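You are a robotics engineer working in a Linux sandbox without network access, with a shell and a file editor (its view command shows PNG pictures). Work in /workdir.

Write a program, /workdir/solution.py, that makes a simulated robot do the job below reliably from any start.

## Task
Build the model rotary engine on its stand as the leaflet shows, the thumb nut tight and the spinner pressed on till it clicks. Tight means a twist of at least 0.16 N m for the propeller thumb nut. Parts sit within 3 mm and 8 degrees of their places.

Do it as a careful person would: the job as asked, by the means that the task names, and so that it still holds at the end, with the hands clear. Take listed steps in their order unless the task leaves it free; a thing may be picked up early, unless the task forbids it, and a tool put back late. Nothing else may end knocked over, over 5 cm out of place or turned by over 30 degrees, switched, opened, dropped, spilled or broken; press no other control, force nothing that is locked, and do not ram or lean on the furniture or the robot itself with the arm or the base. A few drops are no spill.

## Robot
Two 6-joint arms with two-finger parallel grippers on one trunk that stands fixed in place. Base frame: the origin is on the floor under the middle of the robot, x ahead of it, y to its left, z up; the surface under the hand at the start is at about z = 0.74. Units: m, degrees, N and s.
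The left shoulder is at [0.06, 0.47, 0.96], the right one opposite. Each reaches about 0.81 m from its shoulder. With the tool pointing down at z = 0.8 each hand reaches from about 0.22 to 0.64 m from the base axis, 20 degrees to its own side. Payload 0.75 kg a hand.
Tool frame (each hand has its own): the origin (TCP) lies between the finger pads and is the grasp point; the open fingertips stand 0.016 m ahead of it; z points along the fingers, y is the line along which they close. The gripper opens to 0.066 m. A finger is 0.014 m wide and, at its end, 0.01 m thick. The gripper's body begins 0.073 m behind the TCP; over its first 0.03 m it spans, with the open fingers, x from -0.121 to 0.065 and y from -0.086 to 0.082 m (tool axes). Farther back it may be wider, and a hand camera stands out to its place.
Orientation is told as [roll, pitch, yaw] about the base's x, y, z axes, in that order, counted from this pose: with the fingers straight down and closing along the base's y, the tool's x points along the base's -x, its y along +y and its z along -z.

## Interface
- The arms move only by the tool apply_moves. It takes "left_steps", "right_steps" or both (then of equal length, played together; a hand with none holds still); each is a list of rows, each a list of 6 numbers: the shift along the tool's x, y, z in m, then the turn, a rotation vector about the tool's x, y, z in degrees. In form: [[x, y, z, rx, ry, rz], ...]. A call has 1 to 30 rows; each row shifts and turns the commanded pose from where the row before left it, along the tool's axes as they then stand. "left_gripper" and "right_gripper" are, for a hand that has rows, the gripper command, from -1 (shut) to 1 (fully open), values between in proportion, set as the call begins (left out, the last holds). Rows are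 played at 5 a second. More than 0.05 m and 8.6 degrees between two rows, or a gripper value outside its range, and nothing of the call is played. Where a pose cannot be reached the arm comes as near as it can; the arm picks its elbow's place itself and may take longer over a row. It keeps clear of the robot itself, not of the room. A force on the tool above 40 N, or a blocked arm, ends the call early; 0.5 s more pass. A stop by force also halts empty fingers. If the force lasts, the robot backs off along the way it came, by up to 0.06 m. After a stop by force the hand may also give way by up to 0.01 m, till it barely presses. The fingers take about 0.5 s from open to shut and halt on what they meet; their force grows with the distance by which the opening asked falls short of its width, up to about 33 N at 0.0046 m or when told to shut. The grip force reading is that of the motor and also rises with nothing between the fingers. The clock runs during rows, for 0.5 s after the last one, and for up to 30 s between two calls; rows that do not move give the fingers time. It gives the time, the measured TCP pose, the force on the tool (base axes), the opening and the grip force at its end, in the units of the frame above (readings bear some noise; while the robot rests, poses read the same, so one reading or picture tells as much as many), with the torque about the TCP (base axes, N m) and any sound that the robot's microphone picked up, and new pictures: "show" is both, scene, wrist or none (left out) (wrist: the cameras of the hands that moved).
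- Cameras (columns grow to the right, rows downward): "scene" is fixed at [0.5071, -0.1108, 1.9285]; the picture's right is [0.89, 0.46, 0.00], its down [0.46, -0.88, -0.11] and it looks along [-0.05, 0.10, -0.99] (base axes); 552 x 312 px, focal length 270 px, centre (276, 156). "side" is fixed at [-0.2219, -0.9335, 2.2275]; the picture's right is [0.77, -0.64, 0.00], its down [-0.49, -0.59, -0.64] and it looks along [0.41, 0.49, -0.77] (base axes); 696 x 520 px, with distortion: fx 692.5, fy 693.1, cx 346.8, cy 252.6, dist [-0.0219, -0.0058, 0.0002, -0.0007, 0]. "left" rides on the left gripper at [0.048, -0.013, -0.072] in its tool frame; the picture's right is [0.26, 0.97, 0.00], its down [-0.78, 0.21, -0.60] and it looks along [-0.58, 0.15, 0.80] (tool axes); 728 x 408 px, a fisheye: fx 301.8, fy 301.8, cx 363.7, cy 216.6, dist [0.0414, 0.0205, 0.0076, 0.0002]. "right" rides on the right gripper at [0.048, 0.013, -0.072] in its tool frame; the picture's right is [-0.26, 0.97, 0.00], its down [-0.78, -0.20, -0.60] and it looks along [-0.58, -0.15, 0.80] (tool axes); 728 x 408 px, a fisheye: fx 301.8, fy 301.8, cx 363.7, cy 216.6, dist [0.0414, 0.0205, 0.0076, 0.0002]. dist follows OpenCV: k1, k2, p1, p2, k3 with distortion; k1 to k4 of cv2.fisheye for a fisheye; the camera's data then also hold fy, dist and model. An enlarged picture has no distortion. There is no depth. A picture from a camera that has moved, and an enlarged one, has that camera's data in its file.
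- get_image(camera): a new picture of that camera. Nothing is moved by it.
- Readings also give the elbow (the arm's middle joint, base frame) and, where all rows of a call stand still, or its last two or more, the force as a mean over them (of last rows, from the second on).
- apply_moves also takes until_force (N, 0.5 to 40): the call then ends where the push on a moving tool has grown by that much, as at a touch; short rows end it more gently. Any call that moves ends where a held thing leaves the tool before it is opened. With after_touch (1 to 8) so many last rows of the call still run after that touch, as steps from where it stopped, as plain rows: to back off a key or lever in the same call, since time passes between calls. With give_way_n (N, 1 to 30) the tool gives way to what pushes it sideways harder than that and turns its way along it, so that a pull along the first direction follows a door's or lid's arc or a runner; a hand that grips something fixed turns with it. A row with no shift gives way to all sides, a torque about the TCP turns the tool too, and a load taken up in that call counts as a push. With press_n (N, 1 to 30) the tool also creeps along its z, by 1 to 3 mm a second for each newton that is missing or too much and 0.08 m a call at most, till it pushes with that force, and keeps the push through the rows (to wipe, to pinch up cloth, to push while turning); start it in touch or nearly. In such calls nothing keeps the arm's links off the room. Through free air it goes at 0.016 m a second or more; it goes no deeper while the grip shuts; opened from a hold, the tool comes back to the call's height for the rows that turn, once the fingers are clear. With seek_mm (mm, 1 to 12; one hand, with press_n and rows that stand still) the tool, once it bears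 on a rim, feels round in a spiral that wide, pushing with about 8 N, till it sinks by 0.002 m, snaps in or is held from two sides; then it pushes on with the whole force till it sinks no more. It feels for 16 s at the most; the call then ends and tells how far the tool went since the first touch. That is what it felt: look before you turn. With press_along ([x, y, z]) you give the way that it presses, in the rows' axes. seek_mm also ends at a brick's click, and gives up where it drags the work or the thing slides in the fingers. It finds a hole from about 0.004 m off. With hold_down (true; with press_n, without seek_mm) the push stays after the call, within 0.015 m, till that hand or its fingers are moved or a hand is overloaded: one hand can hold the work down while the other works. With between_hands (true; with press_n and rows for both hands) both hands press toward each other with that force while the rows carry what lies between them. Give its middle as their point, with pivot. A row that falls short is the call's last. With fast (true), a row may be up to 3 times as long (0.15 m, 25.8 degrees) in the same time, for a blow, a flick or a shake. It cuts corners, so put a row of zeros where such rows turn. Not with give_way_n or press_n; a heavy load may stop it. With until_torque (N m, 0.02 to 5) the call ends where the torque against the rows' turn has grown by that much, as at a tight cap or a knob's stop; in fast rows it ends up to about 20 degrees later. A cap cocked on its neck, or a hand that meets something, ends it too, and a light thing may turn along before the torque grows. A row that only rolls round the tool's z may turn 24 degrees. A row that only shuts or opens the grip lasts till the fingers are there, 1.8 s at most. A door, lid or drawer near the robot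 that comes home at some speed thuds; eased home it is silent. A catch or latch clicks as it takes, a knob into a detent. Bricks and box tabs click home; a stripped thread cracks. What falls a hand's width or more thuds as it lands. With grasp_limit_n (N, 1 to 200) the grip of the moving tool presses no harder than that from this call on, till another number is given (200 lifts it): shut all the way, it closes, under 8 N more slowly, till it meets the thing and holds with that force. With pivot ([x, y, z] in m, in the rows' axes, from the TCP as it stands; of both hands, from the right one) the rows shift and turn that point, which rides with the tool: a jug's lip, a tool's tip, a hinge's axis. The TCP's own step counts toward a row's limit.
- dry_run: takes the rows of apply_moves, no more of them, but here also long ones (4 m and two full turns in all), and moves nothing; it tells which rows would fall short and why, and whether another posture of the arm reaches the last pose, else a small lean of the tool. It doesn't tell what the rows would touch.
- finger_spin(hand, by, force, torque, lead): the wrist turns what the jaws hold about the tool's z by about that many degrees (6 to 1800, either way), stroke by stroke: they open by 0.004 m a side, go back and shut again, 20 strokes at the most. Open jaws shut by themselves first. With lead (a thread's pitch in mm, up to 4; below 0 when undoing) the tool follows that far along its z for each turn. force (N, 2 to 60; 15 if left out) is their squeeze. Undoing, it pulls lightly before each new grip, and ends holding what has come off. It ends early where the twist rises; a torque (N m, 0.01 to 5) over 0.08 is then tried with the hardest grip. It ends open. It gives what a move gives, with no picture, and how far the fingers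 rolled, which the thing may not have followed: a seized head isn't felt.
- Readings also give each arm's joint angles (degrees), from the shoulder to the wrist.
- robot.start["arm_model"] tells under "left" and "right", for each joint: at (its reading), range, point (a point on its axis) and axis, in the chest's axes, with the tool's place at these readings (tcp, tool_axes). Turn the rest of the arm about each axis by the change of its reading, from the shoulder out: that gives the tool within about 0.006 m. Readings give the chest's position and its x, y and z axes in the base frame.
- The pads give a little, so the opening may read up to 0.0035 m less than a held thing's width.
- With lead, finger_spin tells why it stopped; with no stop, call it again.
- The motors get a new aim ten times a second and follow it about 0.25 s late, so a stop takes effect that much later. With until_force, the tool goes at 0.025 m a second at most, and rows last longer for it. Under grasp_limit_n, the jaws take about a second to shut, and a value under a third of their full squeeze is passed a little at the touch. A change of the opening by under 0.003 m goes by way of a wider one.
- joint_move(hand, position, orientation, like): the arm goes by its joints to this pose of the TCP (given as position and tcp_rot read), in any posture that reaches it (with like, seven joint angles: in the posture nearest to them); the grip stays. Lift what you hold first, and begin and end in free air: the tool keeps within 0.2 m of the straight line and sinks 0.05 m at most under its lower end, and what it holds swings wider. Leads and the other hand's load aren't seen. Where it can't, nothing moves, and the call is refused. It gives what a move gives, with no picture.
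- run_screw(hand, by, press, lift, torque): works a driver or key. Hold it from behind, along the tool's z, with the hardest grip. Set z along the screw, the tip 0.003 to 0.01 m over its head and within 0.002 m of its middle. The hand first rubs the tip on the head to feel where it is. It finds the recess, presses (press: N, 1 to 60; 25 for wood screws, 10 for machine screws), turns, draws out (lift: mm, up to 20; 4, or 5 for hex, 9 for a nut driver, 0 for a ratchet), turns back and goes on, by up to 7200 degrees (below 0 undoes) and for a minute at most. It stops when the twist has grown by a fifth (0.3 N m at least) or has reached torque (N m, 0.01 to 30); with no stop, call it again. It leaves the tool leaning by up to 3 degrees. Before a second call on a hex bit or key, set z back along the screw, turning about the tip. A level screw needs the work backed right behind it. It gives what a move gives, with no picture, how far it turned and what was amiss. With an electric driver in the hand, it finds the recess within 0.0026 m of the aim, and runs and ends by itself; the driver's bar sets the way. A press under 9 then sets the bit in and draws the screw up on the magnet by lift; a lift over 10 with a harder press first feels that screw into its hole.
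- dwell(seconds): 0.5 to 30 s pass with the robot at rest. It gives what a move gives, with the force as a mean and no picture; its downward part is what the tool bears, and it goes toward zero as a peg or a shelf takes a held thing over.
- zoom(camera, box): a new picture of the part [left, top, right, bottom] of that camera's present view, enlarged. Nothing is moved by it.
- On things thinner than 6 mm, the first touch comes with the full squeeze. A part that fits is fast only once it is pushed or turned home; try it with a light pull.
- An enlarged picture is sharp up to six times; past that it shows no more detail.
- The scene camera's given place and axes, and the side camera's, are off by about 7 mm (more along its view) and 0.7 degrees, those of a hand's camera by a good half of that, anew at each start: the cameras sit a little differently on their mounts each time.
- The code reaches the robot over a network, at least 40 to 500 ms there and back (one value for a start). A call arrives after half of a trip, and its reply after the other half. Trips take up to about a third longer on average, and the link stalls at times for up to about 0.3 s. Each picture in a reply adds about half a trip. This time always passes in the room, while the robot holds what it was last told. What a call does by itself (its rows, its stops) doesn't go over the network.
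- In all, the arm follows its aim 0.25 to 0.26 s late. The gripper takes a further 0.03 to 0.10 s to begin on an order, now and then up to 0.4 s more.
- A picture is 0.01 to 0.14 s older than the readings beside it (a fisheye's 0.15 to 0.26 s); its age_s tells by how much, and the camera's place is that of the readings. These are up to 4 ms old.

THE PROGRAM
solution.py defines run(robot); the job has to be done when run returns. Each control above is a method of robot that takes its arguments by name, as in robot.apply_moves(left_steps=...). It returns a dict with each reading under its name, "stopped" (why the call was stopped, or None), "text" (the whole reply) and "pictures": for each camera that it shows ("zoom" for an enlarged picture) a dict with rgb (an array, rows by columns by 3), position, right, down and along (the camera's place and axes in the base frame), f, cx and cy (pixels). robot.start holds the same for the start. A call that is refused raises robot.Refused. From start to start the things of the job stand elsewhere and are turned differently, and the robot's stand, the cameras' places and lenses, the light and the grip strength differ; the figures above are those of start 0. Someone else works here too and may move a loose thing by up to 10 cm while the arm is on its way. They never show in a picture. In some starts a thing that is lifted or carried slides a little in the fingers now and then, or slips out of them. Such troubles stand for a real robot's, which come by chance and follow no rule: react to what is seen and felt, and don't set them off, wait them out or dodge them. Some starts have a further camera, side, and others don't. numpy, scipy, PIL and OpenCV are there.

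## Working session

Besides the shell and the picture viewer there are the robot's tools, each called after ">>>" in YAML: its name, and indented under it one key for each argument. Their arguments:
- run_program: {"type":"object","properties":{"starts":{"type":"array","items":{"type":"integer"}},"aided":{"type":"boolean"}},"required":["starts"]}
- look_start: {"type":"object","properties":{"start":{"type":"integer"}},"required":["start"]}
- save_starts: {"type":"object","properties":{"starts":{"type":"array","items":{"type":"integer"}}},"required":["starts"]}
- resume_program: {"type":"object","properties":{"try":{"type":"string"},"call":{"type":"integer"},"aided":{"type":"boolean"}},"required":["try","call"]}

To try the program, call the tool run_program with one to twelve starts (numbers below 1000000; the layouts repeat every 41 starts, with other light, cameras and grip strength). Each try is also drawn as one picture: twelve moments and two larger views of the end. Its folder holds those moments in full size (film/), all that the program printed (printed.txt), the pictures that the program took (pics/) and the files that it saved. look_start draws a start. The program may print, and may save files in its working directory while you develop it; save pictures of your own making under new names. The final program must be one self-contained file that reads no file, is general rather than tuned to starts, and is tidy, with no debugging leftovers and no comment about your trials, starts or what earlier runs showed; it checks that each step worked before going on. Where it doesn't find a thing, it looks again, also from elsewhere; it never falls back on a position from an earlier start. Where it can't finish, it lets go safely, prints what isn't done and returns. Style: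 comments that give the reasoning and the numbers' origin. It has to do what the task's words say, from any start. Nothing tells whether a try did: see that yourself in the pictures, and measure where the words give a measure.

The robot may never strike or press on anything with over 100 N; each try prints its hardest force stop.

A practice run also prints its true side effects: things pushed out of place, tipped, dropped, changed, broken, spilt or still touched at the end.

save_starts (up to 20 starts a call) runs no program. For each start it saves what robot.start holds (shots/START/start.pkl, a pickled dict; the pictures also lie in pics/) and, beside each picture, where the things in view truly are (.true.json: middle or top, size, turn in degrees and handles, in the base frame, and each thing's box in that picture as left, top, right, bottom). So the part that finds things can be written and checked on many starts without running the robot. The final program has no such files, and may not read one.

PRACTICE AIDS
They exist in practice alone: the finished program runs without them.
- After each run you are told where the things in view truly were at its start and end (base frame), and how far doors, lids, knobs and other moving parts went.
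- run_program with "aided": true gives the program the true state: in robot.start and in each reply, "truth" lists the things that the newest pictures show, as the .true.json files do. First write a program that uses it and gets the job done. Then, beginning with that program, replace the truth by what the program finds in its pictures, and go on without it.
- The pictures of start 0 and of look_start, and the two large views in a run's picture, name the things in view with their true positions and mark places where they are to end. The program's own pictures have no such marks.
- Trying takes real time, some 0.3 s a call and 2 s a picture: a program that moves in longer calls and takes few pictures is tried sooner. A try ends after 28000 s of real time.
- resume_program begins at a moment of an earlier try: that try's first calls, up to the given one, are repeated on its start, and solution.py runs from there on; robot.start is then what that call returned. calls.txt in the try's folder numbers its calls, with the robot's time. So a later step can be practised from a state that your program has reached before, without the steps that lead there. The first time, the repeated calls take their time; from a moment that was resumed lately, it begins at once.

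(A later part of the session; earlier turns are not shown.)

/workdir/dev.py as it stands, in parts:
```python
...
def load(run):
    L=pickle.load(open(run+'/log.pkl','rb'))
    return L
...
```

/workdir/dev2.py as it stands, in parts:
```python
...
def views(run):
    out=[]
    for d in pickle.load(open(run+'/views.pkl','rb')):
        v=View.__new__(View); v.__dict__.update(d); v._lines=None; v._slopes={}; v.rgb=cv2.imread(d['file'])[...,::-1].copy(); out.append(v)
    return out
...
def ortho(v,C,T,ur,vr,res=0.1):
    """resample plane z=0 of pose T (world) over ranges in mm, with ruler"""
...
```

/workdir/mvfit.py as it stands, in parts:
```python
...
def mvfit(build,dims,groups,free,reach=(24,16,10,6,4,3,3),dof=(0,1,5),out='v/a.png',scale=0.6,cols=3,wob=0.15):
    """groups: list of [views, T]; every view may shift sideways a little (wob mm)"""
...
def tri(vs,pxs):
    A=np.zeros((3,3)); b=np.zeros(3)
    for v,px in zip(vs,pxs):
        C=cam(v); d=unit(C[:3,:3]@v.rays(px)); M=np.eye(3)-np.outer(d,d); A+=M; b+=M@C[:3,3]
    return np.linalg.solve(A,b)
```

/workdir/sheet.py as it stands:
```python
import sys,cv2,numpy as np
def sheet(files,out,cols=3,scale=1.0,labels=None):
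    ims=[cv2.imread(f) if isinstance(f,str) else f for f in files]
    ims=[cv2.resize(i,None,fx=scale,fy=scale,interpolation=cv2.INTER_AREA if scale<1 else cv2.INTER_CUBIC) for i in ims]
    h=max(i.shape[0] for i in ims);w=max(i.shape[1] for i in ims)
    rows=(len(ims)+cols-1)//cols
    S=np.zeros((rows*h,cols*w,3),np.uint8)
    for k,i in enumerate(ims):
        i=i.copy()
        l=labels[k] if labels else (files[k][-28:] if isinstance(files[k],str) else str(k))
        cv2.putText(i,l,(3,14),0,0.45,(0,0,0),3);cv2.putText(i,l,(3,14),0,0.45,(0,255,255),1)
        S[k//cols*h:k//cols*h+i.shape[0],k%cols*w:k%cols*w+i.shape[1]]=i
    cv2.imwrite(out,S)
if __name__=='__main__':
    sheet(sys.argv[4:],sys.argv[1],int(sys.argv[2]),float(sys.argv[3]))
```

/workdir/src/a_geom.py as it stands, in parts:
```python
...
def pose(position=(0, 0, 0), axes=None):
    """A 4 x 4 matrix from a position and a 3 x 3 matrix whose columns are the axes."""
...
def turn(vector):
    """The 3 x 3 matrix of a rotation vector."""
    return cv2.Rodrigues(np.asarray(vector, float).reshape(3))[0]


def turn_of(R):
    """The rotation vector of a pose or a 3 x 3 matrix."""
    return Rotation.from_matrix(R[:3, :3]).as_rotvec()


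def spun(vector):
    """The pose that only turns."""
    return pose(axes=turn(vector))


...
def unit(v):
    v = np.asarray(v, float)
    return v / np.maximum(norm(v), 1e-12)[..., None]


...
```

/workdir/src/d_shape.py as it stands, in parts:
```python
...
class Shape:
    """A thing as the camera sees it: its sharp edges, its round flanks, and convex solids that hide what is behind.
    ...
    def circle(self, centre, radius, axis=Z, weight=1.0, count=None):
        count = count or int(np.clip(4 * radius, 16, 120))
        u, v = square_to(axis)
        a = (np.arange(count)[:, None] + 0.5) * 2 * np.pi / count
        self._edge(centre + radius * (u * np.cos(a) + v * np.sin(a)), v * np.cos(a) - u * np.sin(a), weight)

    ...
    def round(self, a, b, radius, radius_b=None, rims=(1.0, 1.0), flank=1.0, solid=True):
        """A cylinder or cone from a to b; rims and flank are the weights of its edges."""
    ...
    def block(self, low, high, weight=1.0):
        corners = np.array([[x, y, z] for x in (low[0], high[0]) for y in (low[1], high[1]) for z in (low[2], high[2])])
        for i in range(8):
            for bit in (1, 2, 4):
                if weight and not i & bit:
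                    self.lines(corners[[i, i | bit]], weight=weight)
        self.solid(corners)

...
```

View /workdir/v/b.png

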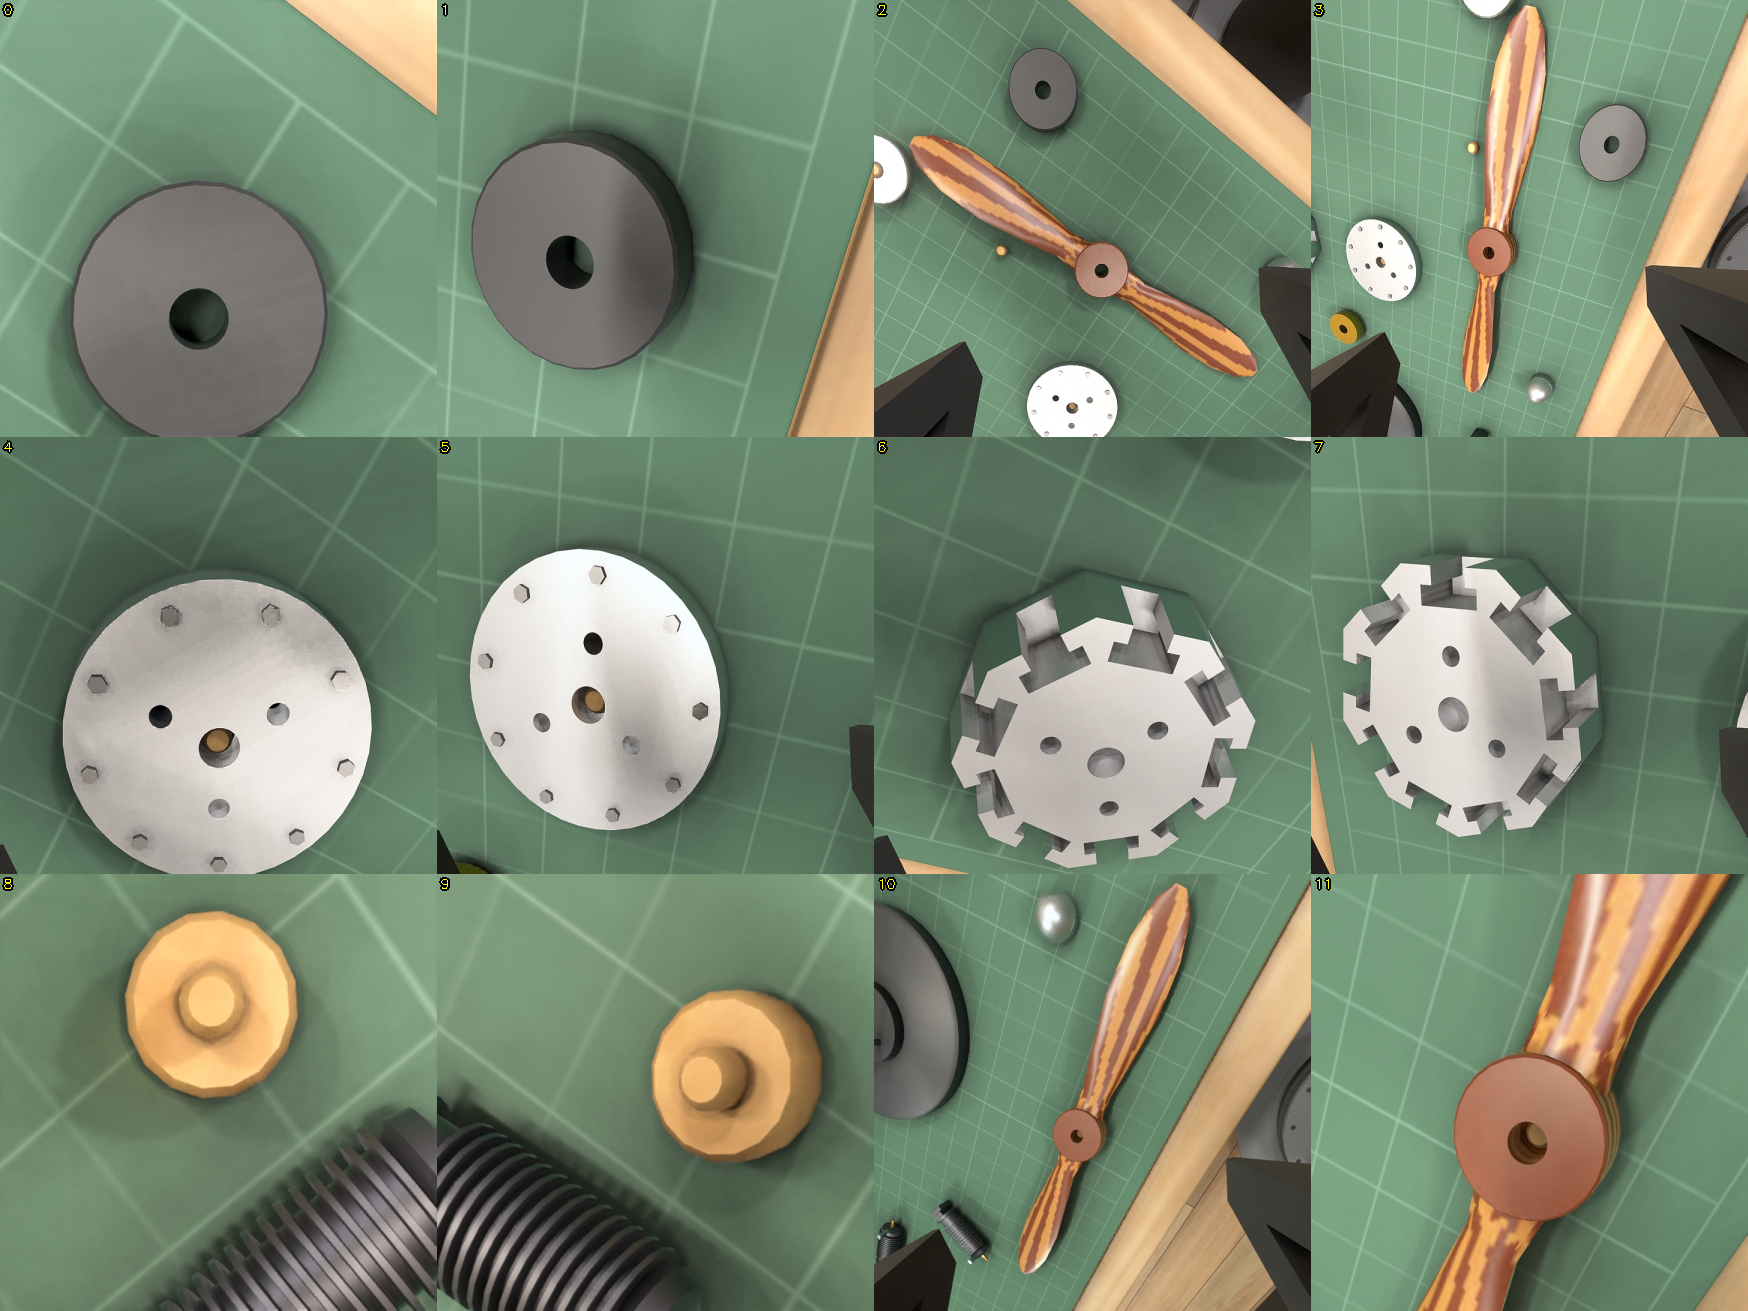

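```bash
cd /workdir && python3 -c "
from mvfit import *
for r in ('runs/014_start14','runs/014_start4'):
  V=views(r)
  for i,v in enumerate(V):
    if v.tag!='survey' and v.C is not None: print(i,v.tag,gap(v.pose,v.C)/U,'%.2f'%v.grid_quality[0],v.grid_quality[1]/U, v.q/DEG)
"; head -16 runs/014_start14/log.txt | grep -v 'True'
```

```text
12 washer [-0.14  0.3   0.87 -0.09  0.06 -0.02] 0.96 [0.82 0.87 0.78 0.3  0.28 0.03] [19.23 34.19 87.05  3.15 74.51 -4.06]
13 washer [ 0.62 -0.5   0.52  0.23  0.08  0.02] 0.99 [0.77 0.65 0.76 0.21 0.28 0.06] [ 34.69  14.68 122.53 -31.86  34.53 -29.69]
14 washer [ 0.11 -0.16  0.71  0.27  0.11  0.1 ] 1.00 [1.08 0.84 0.97 0.27 0.43 0.09] [  5.68  12.9  130.97  53.53  27.46   2.61]
15 nut [-21.75  -1.48   0.31   0.29  -0.56   0.  ] 0.97 [3.12 3.05 0.81 1.1  1.12 0.06] [47.36 44.58 69.24  2.95 82.14 -3.38]
16 nut [ 1.86 -0.28  0.65  0.3   0.53 -0.  ] 0.99 [1.17 1.11 0.81 0.4  0.41 0.11] [ 60.64  22.77 109.57 -28.67  38.28 -35.57]
17 nut [ 1.45 -1.16 -0.45  0.64  0.28  0.35] 1.00 [1.99 2.19 1.13 0.83 0.66 0.28] [ 35.73  20.02 119.27  47.94  29.61  10.97]
18 spinner [-1.11  0.97 -0.98 -0.27 -0.41 -0.02] 1.00 [2.38 2.87 0.92 1.03 0.84 0.12] [47.85 53.26 49.47  3.53 83.39 -3.37]
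19 spinner [ 0.32  1.4  -0.92 -0.13 -0.1  -0.04] 0.98 [1.41 1.3  0.79 0.46 0.49 0.15] [ 58.92  34.99  87.02 -23.55  46.66 -44.2 ]
20 spinner [-0.62  0.71 -1.74  0.18 -0.44 -0.09] 0.96 [1.84 2.04 0.97 0.74 0.62 0.24] [38.84 30.77 98.89 37.58 35.45 25.63]
21 rods [-0.29 -0.19 -0.08 -0.01  0.05  0.02] 0.99 [0.27 0.28 0.31 0.06 0.06 0.01] [12.39 52.97 37.04  3.45 96.16 -2.83]
22 rods [ 0.57  0.3  -0.11  0.    0.06 -0.01] 0.99 [0.28 0.21 0.3  0.04 0.06 0.01] [ 23.93  27.96  86.28 -21.38  54.1  -47.69]
23 rods [-0.12  0.72 -0.33  0.03  0.02  0.02] 0.99 [0.32 0.24 0.31 0.05 0.08 0.02] [ 3.44 23.08 98.42 31.69 42.08 32.79]
24 prop [-0.08 -0.01  0.01  0.02 -0.04  0.  ] 0.99 [0.38 0.29 0.25 0.05 0.06 0.01] [58.68 43.07 39.4   3.71 98.59 -2.44]
25 prop [ 0.37  0.43 -0.26  0.    0.06 -0.02] 0.99 [0.26 0.2  0.23 0.03 0.04 0.01] [ 70.3   20.06  82.27 -19.4   65.51 -51.51]
26 prop [ 0.12 -0.05 -0.07  0.06 -0.03  0.01] 0.97 [0.24 0.26 0.26 0.05 0.03 0.01] [48.96 14.19 95.05 26.37 52.92 40.74]
27 hub [ 0.05  1.04  0.27 -0.21 -0.03 -0.03] 0.99 [0.88 1.12 0.61 0.36 0.27 0.06] [58.85 58.05 37.1   3.59 86.08 -3.4 ]
28 hub [ 0.48  0.4  -0.27 -0.06  0.09 -0.03] 0.99 [0.55 0.51 0.44 0.16 0.16 0.05] [ 69.17  39.92  74.51 -21.3   53.57 -48.49]
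29 hub [ 0.7  -0.78 -1.12  0.43  0.12  0.06] 1.00 [0.34 0.49 0.48 0.17 0.09 0.04] [50.35 35.3  87.46 32.2  40.77 32.91]
30 ring [ 0.4  -0.46 -0.12  0.03 -0.07  0.05] 0.99 [0.96 0.62 0.61 0.19 0.34 0.06] [32.31 57.7  39.41  2.25 79.62  0.29]
31 ring [-0.93 -0.32 -1.58  0.13 -0.37  0.11] 0.96 [1.19 0.88 0.89 0.28 0.46 0.1 ] [24.41 40.17 80.19 28.73 43.18 40.34]
32 ring [-0.4  -0.47 -0.43  0.11 -0.23  0.07] 0.94 [0.53 0.5  0.52 0.15 0.18 0.06] [ 41.66  45.39  67.21 -21.49  56.01 -46.61]
33 intake [-0.51  0.41  0.19 -0.02 -0.01  0.03] 0.98 [0.25 0.27 0.35 0.06 0.06 0.01] [ 7.06 47.05 49.36  1.9  85.35  0.14]
34 intake [ 0.28  0.31  0.13  0.    0.11 -0.02] 0.98 [0.33 0.26 0.36 0.06 0.08 0.01] [-2.06 25.32 94.35 28.7  44.8  39.01]
35 intake [0.11 0.59 0.88 0.03 0.16 0.13] 0.98 [0.43 0.29 0.37 0.07 0.11 0.02] [ 17.71  29.53  84.06 -22.06  54.58 -45.28]
36 cyl [ 0.17  0.1   0.13 -0.04 -0.03  0.02] 0.99 [0.36 0.35 0.41 0.11 0.12 0.01] [12.94 41.83 73.65  1.   80.87  0.05]
37 cyl [ 0.23  0.45 -0.02 -0.07  0.08  0.  ] 1.00 [0.42 0.29 0.46 0.09 0.15 0.03] [  0.61  18.44 121.44  45.92  30.17  14.8 ]
38 cyl [ 0.34 -0.14  0.21 -0.02  0.09 -0.05] 0.99 [0.41 0.32 0.4  0.1  0.14 0.03] [ 25.8   20.33 113.99 -31.18  36.17 -30.8 ]
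39 cyl [-0.23  0.05  0.1  -0.08  0.08  0.03] 0.99 [0.32 0.24 0.38 0.06 0.11 0.03] [ 11.57  17.05 118.     9.43  26.74 -10.89]
40 cyl [ 0.25  0.32 -0.14 -0.04  0.01 -0.01] 0.96 [0.53 0.53 0.55 0.18 0.18 0.03] [  9.07  17.65 117.1    0.99  61.58  -2.32]
41 cyl [-0.1   0.52  0.33  0.04 -0.04  0.06] 0.99 [0.53 0.38 0.61 0.11 0.2  0.04] [-13.98  -0.91 152.57  59.57  28.84 -12.68]
42 cyl [ 0.25 -0.14  0.48 -0.    0.   -0.05] 0.99 [0.55 0.46 0.59 0.15 0.2  0.04] [ 30.94  -1.34 146.65 -40.39  29.37 -12.3 ]
43 cyl [-20.09   0.15   0.39  -0.02  -0.     0.07] 0.96 [0.43 0.35 0.57 0.1  0.16 0.05] [  6.34  -6.02 151.14  17.92  17.31 -23.05]
44 cylr [ -7.17 -14.31   3.48   5.59   4.51  -1.19] 1.00 [21.13 23.41  4.68  8.31  7.59  1.53] [-4.52 35.7  87.1   1.14 73.38 -0.88]
45 cylr [ 0.09  0.45 -0.43  0.07 -0.08  0.05] 0.97 [6.18 6.4  7.96 1.81 3.21 0.91] [-18.08  14.82 130.36  53.04  27.49   4.53]
12 boss [ 0.34  0.94 -0.62 -0.21  0.11  0.02] 0.99 [3.49 2.74 0.64 0.96 1.24 0.07] [43.24 35.67 86.07  7.06 78.55 -0.81]
13 boss [ 0.16  0.61 -0.96 -0.17 -0.07 -0.03] 1.00 [1.2  0.84 0.88 0.27 0.44 0.09] [ 57.69  15.77 121.92 -26.89  37.35 -27.42]
14 boss [-0.13  1.17 -0.17 -0.2   0.07  0.11] 0.98 [1.44 1.78 1.11 0.67 0.46 0.19] [ 29.79  14.45 129.88  58.35  32.01   6.02]
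15 prop [-0.01 -0.38 -0.36 -0.06  0.01 -0.05] 0.99 [0.33 0.28 0.19 0.05 0.05 0.01] [ 44.77  42.95  40.94   7.8  111.16   2.29]
16 prop [  0.3  -19.83  -0.     0.02  -0.05  -0.03] 0.99 [0.23 0.2  0.21 0.03 0.04 0.01] [ 57.61   6.72 103.42 -15.59  62.21 -44.4 ]
17 prop [ 0.09  0.36 -0.03  0.02 -0.    0.1 ] 0.99 [0.23 0.24 0.22 0.04 0.03 0.01] [ 32.35   2.31 113.18  34.22  53.11  38.  ]
18 cover [ 0.49 -0.58 -0.01  0.07  0.3   0.1 ] 0.98 [1.18 0.78 0.56 0.25 0.4  0.05] [40.75 55.77 42.8   8.54 81.7   0.05]
19 cover [-0.48  0.02  0.1  -0.07 -0.06  0.03] 0.98 [0.45 0.4  0.46 0.12 0.15 0.04] [ 50.49  43.73  69.48 -15.78  58.62 -46.07]
20 cover [ 0.29  0.6   0.94 -0.06  0.1   0.16] 1.00 [0.78 0.94 0.63 0.32 0.24 0.1 ] [32.99 38.86 82.94 35.98 45.62 38.85]
21 case [-0.03 -0.39 -0.24  0.1   0.13  0.19] 0.98 [0.65 0.49 0.55 0.12 0.22 0.06] [35.16 55.98 42.5   9.51 67.1  -1.37]
22 case [ 0.1  -0.06 -0.13  0.02  0.01  0.05] 0.98 [0.47 0.36 0.45 0.09 0.15 0.03] [ 44.29  55.97  44.28 -14.92  66.18 -49.07]
23 case [ 0.25 -0.33 -0.09  0.03  0.05  0.36] 0.99 [0.98 0.91 0.67 0.28 0.32 0.09] [28.54 52.98 52.7  28.8  59.37 50.62]
24 peg [-1.    5.37  0.06 -1.73 -0.54  0.15] 0.99 [7.34 5.   1.33 1.74 2.56 0.1 ] [48.81 44.72 67.89  4.53 81.61 -4.01]
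25 peg [ 1.38  1.67 -0.69 -0.35  0.33 -0.12] 1.00 [2.82 2.73 1.65 1.04 0.97 0.29] [ 37.06  20.35 117.61  47.25  29.36  14.25]
26 peg [ 3.9   0.66 -0.23 -0.37  1.2  -0.16] 0.98 [2.41 2.57 1.56 1.   0.83 0.24] [ 60.71  22.16 110.5  -25.89  34.91 -38.02]
[ 4.68 -3.3 ] [0.21 0.33 0.33 0.03 0.03 0.04]
[ 3.1 -3.7] [0.25 0.15 0.35 0.03 0.04 0.04]
unreachable [ 0.42 -0.07  0.22]
unreachable [ 0.6  -0.34  0.22]
```

```bash
cd /workdir && sed -i "s/^def cam(v): .*/def cam(v): return v.pose/" mvfit.py && cat > m3.py <<'EOF'
from mvfit import *
V=views('runs/014_start14'); W=views('runs/014_start4')
def px(k,x,y): return ((x-437*(k%4))/.6,(y-437*(k//4))/.6)
ims=[]
p=tri(V[12:15],[px(0,203,200),px(1,660,222),px(2,1081,235)]); print('washer top',p/MM)
def washer(d):
    s=Shape(); s.round([0,0,d['z']],[0,0,d['h']-0.4],d['R'],rims=(0.5,0.3)); s.circle([0,0,d['h']],d['r']); s.circle([0,0,d['h']],d['bore']); return s
_,i=mvfit(washer,dict(z=9,h=p[2]/MM,R=18,r=17.5,bore=4.4),[[V[12:15],pose([p[0],p[1],0])]],['z','h','R','r','bore'],reach=(6,4,3),dof=(0,1),out=None); ims+=i[1:]
p=tri(V[15:18],[px(3,1512,189),px(4,221,658),px(5,633,691)]); print('nut top',p/MM)
def nut(d):
    s=Shape(); s.round([0,0,0],[0,0,d['h']],d['R'],rims=(0.5,1)); s.circle([0,0,d['h']],d['bore']); return s
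_,i=mvfit(nut,dict(h=p[2]/MM,R=15,bore=4.4),[[V[15:18],pose([p[0],p[1],0])]],['h','R','bore'],dof=(0,1),out=None); ims+=i[1:]
p=tri(V[30:33],[px(9,630,1118),px(10,1068,1074),px(11,1538,1132)]); print('ring top',p/MM)
def ring(d):
    s=Shape(); s.round([0,0,0],[0,0,d['h']-.6],d['R'],rims=(1,.5)); s.circle([0,0,d['h']],d['r']); s.circle([0,0,d['h']],d['bore']);s.circle([0,0,0],d['bore']); return s
_,i=mvfit(ring,dict(h=12,R=26,r=25.4,bore=16.5),[[V[30:33],pose([p[0],p[1],0])]],['h','R','r','bore'],dof=(0,1),out=None); ims+=i[1:]
p=tri(W[12:14],[px(0,199,318),px(1,570,262)]); print('boss top',p/MM)
def boss(d):
    s=Shape(); s.round([0,0,0],[0,0,d['h']-.5],d['R'],rims=(1,.5)); s.circle([0,0,d['h']],d['r']); s.circle([0,0,d['h']],d['bore']); return s
_,i=mvfit(boss,dict(h=10,R=19,r=18.5,bore=4.4),[[W[12:15],pose([p[0],p[1],0])]],['h','R','r','bore'],dof=(0,1),out=None); ims+=i[1:]
p=tri(W[24:26],[px(8,211,1002),px(9,701,1080)]); print('peg top',p/MM)
def peg(d):
    s=Shape(); s.round([0,0,0],[0,0,d['h']-.5],d['R'],rims=(1,.5)); s.circle([0,0,d['h']],d['r']); s.round([0,0,d['h']],[0,0,d['H']-1],d['p'],rims=(.5,.5)); s.circle([0,0,d['H']],d['t']); return s
_,i=mvfit(peg,dict(h=9,R=9,r=8.4,H=p[2]/MM,p=3.4,t=2.3),[[W[24:27],pose([p[0],p[1],0])]],['h','R','r','H','p','t'],dof=(0,1),out=None); ims+=i[1:]
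p=tri(V[18:21],[px(6,1076,603),px(7,1558,648),px(8,170,1115)]); print('spinner mid',p/MM)
def spin(d):
    s=Shape(); s.round([0,0,0],[0,0,d['h']],d['R'],rims=(1,1)); 
    a=np.radians([0,15,30,45,60,75]); 
    for a0,a1 in zip(a,a[1:]): s.round([0,0,d['h']+d['H']*np.sin(a0)],[0,0,d['h']+d['H']*np.sin(a1)],d['r']*np.cos(a0),d['r']*np.cos(a1),rims=(0,0))
    return s
_,i=mvfit(spin,dict(h=8,R=11,r=11,H=14),[[V[18:21],pose([p[0],p[1],0])]],['h','R','r','H'],dof=(0,1),out=None); ims+=i[1:]
sheet(ims,'v/a.png',4,0.6)
EOF
python3 m3.py
```

```text
washer top [ 420.31 -334.89   11.53]
z=10.09(0.12) h=10.83(0.10) R=18.19(0.02) r=17.59(0.01) bore=4.42(0.02) fit 0.30 [array([ 420.31, -334.73,    0.  ])]
nut top [ 350.46 -142.41   10.84]
h=10.80(0.11) R=15.17(0.02) bore=4.45(0.02) fit 0.20 [array([ 350.59, -142.4 ,    0.  ])]
ring top [554.33 140.03  17.09]
h=14.00(0.25) R=26.38(0.06) r=26.24(0.05) bore=15.14(0.04) fit 0.10 [array([555.19, 139.71,   0.  ])]
boss top [ 332.93 -176.08   10.87]
h=10.23(0.07) R=18.54(0.02) r=18.47(0.01) bore=4.25(1.06) fit 0.20 [array([ 333.45, -176.23,    0.  ])]
peg top [321.86 119.95  16.07]
h=10.20(0.10) R=9.14(0.01) r=8.21(0.01) H=16.16(0.10) p=3.71(0.03) t=2.35(0.01) fit 0.24 [array([321.79, 119.98,   0.  ])]
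spinner mid [401.82 -77.21   9.26]
h=7.56(0.09) R=11.09(0.02) r=11.06(0.04) H=15.07(0.43) fit 0.40 [array([402.14, -77.  ,   0.  ])]
```

View /workdir/v/a.png

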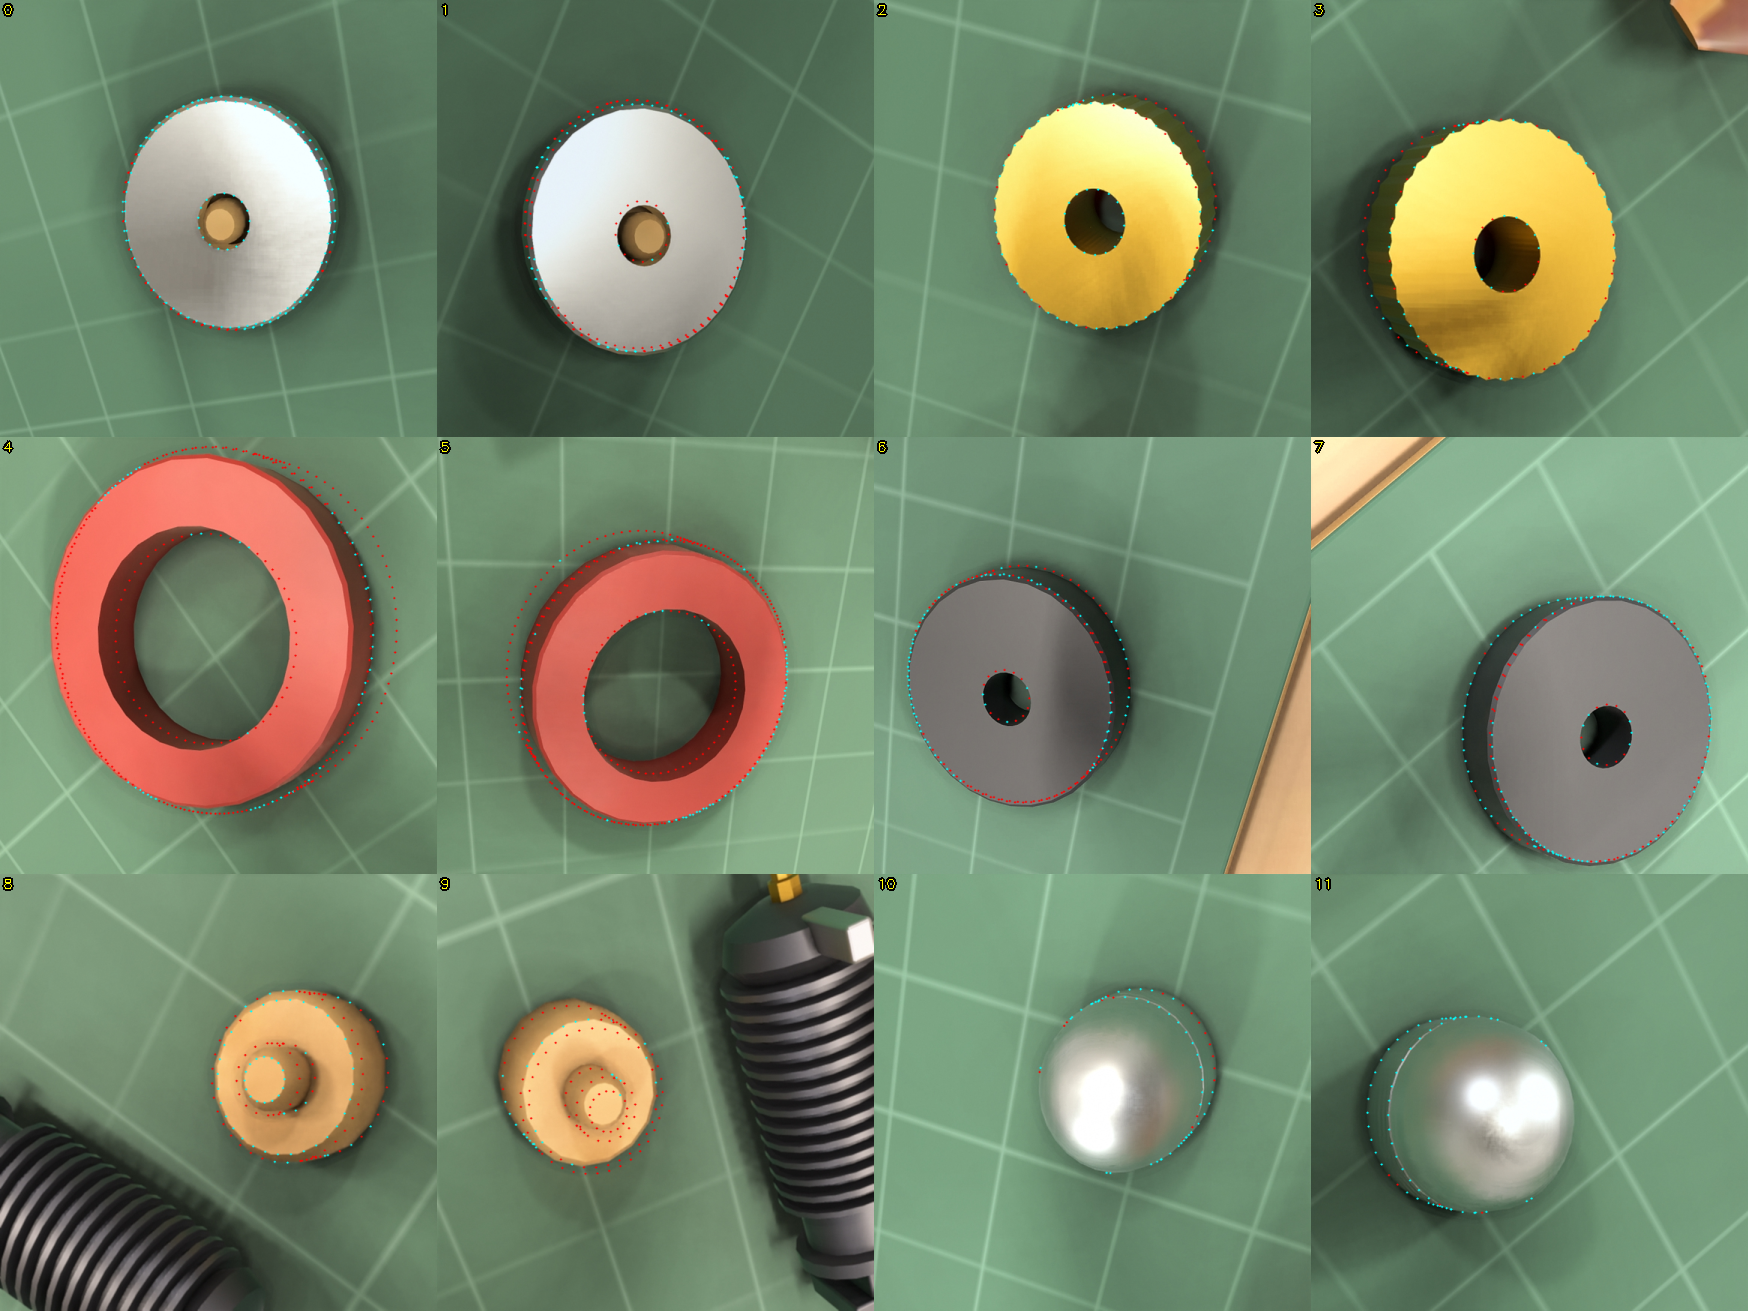

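```bash
cd /workdir && cat > m4.py <<'EOF'
from mvfit import *
V=views('runs/014_start14')
def px(k,x,y): return ((x-437*(k%4))/.6,(y-437*(k//4))/.6)
post=tri([V[36],V[37],V[39]],[px(4,255,782),px(5,525,749),px(6,1108,823)]); fl=tri([V[36],V[37],V[39]],[px(4,166,560),px(5,705,575),px(6,1018,615)]); plug=tri([V[36],V[37]],[px(4,265,804),px(5,541,765)])
print(post/MM,fl/MM,plug/MM)
x=unit((plug-fl)*[1,1,0]); T=pose(np.r_[fl[:2],0.0105]-x*0.0018,turn(Z*np.arctan2(x[1],x[0])))
ims=[ortho(V[36],V[36].pose,T,(-6,68),(-16,16),0.05),ortho(V[36],V[36].pose,T@pose([0,0,0.008]),(-6,68),(-16,16),0.05),
 ortho(V[37],V[37].pose,T@spun(X*90*DEG),(-6,68),(-22,22),0.05)]
sheet(ims,'v/a.png',1,1)
pickle.dump(T,open('v/T.pkl','wb'))
EOF
python3 m4.py
```

```text
[502.42 367.16  28.31] [456.08 348.16  18.21] [511.29 370.97  11.  ]
```

View /workdir/v/a.png

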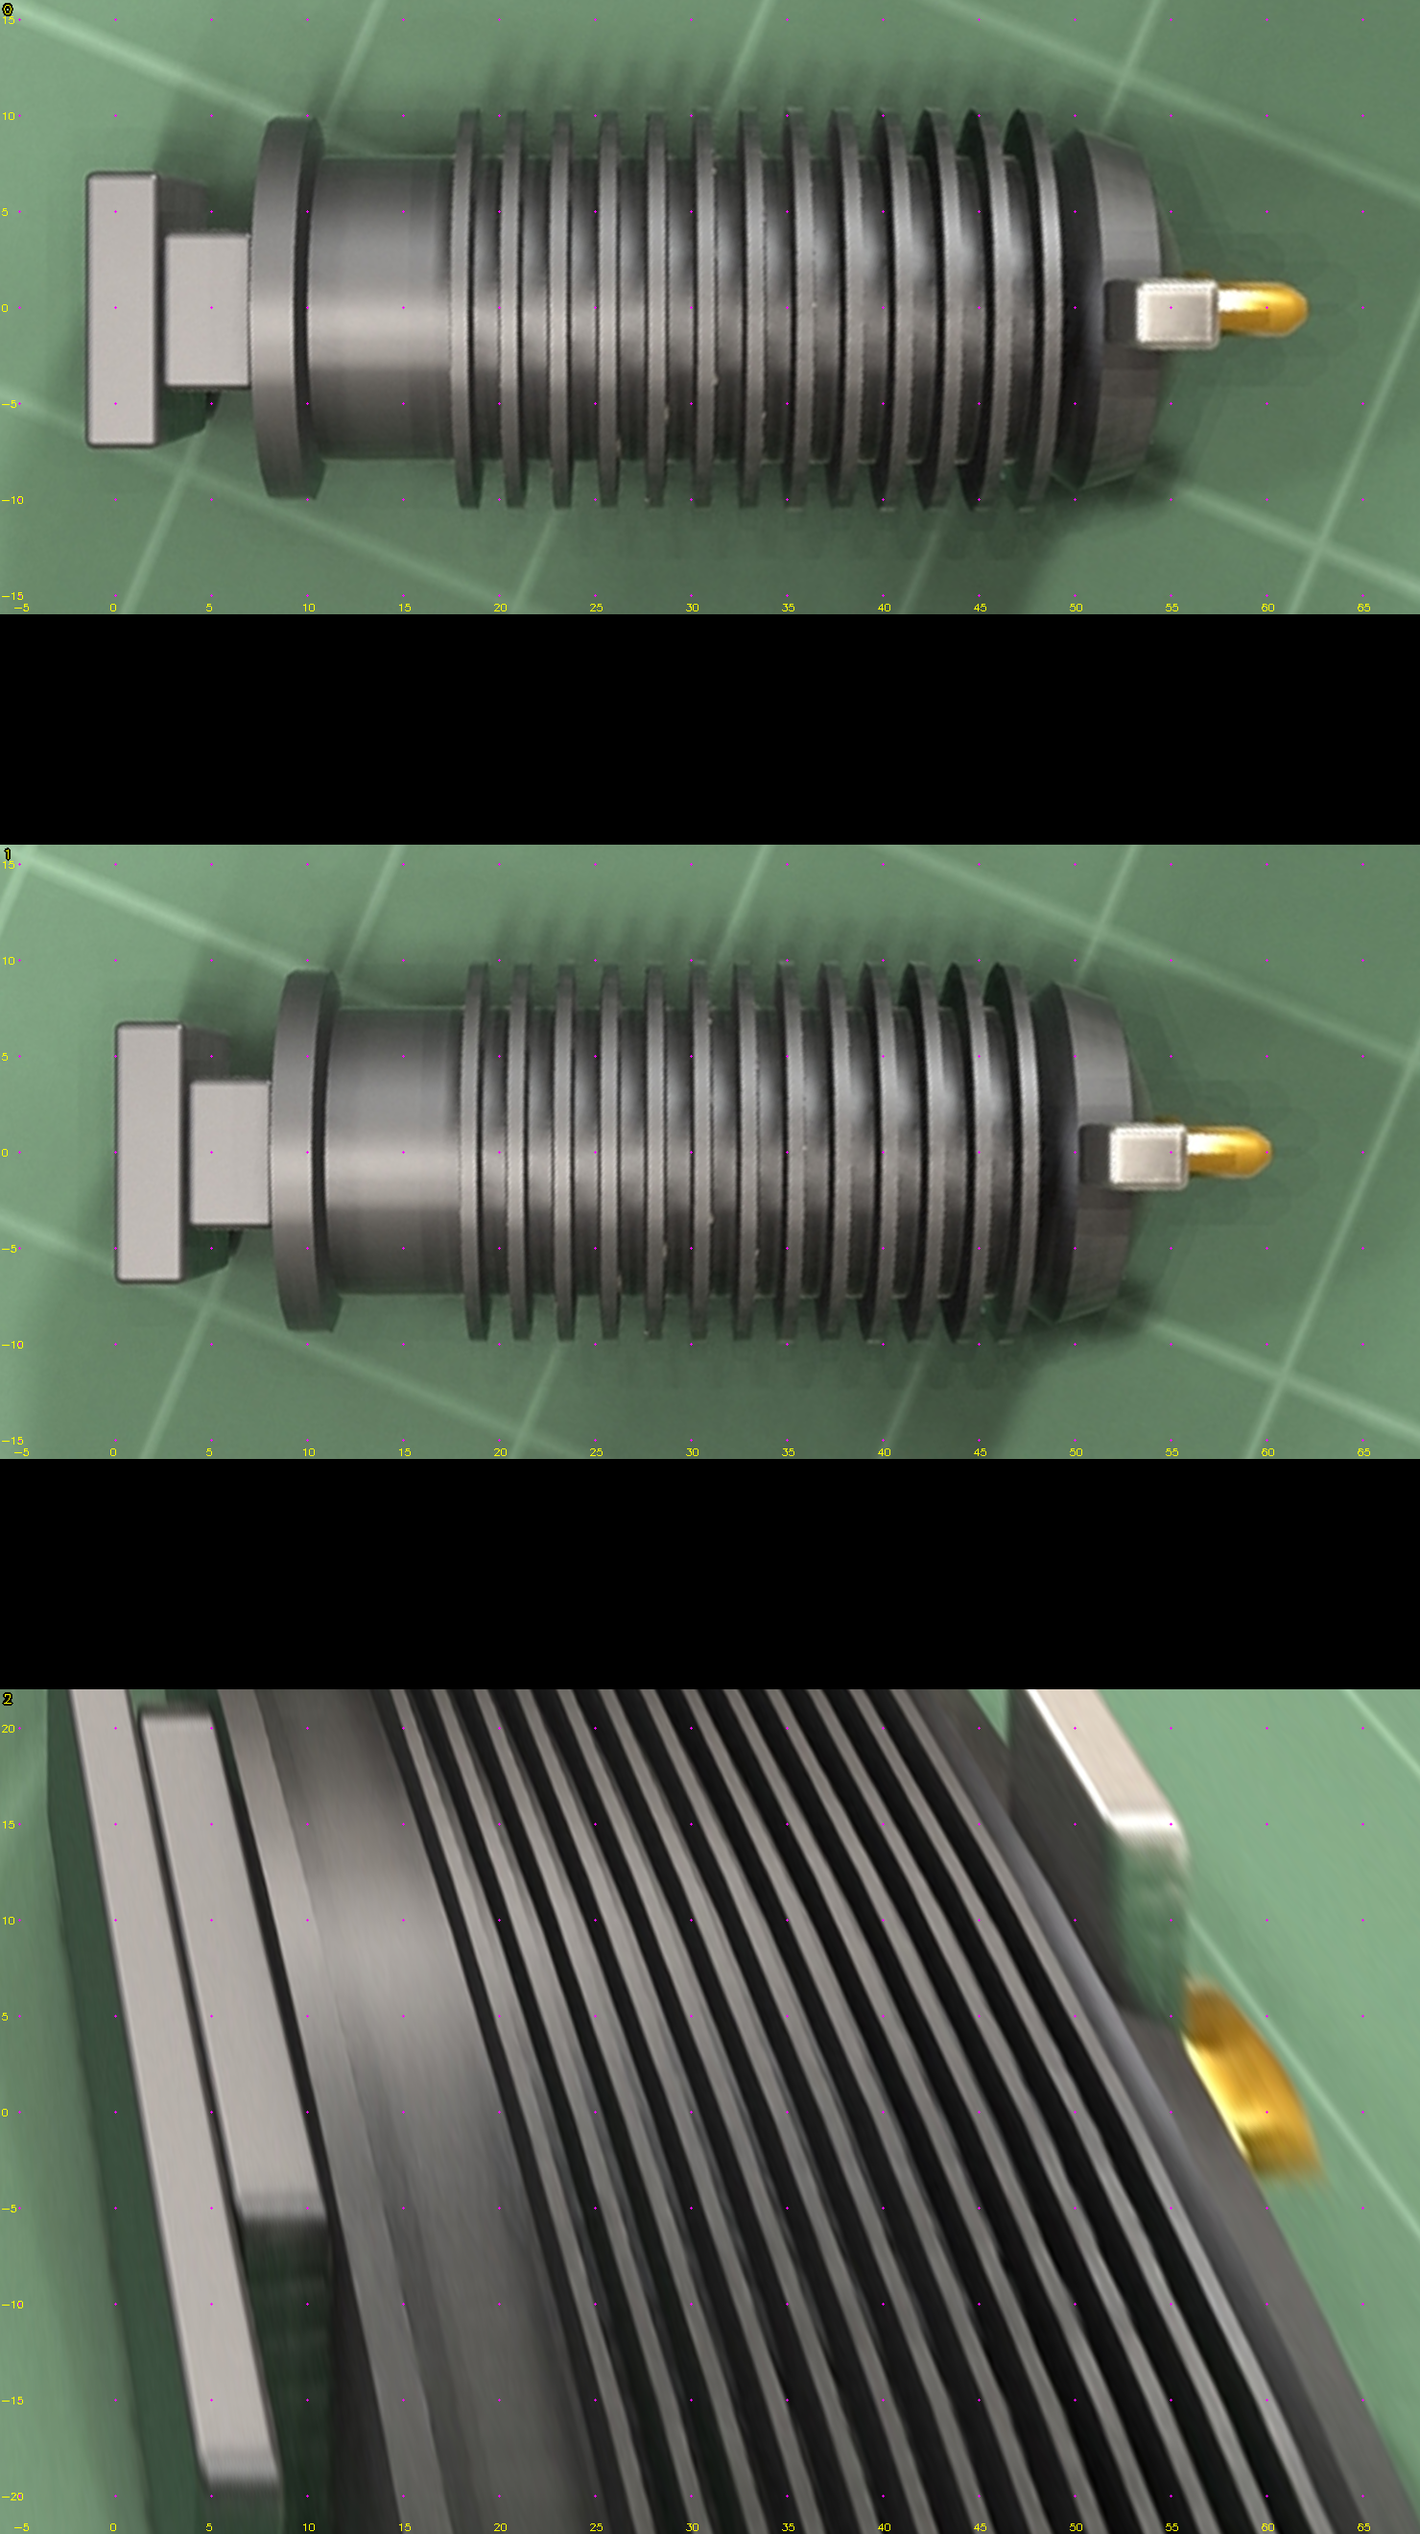

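```bash
cd /workdir && cat > m4.py <<'EOF'
from mvfit import *
V=views('runs/014_start14')
def px(k,x,y): return ((x-437*(k%4))/.6,(y-437*(k//4))/.6)
T=pickle.load(open('v/T.pkl','rb'))
def cyl(d):
    s=Shape()
    s.block([0,-d['fw'],-d['fd']],[d['ft'],d['fw'],d['fu']]); s.block([d['ft'],-d['nw'],-d['nd']],[d['c0'],d['nw'],d['nu']],0.8)
    s.round([d['c0'],0,0],[d['c1'],0,0],d['cr']); s.round([d['c1'],0,0],[d['h0'],0,0],d['br'],rims=(0,0),flank=0.7)
    for k in range(13):
        x=d['f0']+k*d['fp']; s.round([x,0,0],[x+d['th'],0,0],d['fr'],rims=(0.4,0.4))
    s.round([d['h0'],0,0],[d['h1'],0,0],d['hr'],d['hs'])
    s.block([d['p0'],-d['pw'],5],[d['p1'],d['pw'],d['ph']]); s.round([d['h1'],0,0],[d['g1'],0,0],d['gr'],rims=(0,0.3))
    return s
d=dict(fw=6.8,fd=7.9,fu=7.9,ft=3.55,nw=3.8,nd=7.1,nu=7.1,c0=8.3,c1=11.2,cr=9.8,br=7.8,h0=49.9,f0=18.1,fp=2.42,th=1.0,fr=10.3,h1=53.3,hr=9.3,hs=8,p0=49.5,p1=53.2,pw=1.6,ph=17.8,g1=61,gr=1.6)
G=[[V[36:40],T]]
d,i=mvfit(cyl,d,G,[],reach=(8,6,4,3),dof=range(6),out=None,wob=0.5)
d,i=mvfit(cyl,d,G,d,reach=(8,6,4,3,3),dof=range(6),out=None,wob=0.5)
print(turn_of(G[0][1])/DEG)
sheet([m[100:680,100:680] for m in i],'v/a.png',2,1.2)
EOF
python3 m4.py
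```

```text
 fit 0.24 [array([454.55, 347.34,  10.42])]
fw=6.94(0.03) fd=9.85(0.14) fu=7.45(0.07) ft=3.18(0.02) nw=3.73(0.03) nd=8.34(0.25) nu=7.48(0.10) c0=8.18(0.02) c1=10.29(0.03) cr=9.82(0.02) br=7.78(0.04) h0=49.64(0.08) f0=17.94(0.03) fp=2.39(0.00) th=0.85(0.01) fr=10.29(0.02) h1=52.64(0.09) hr=9.38(0.04) hs=8.36(0.05) p0=49.81(0.09) p1=53.39(0.10) pw=1.49(0.02) ph=17.73(0.11) g1=60.78(0.15) gr=1.23(0.05) fit 0.38 [array([454.58, 347.55,  11.07])]
[-0.23  0.   22.34]
```

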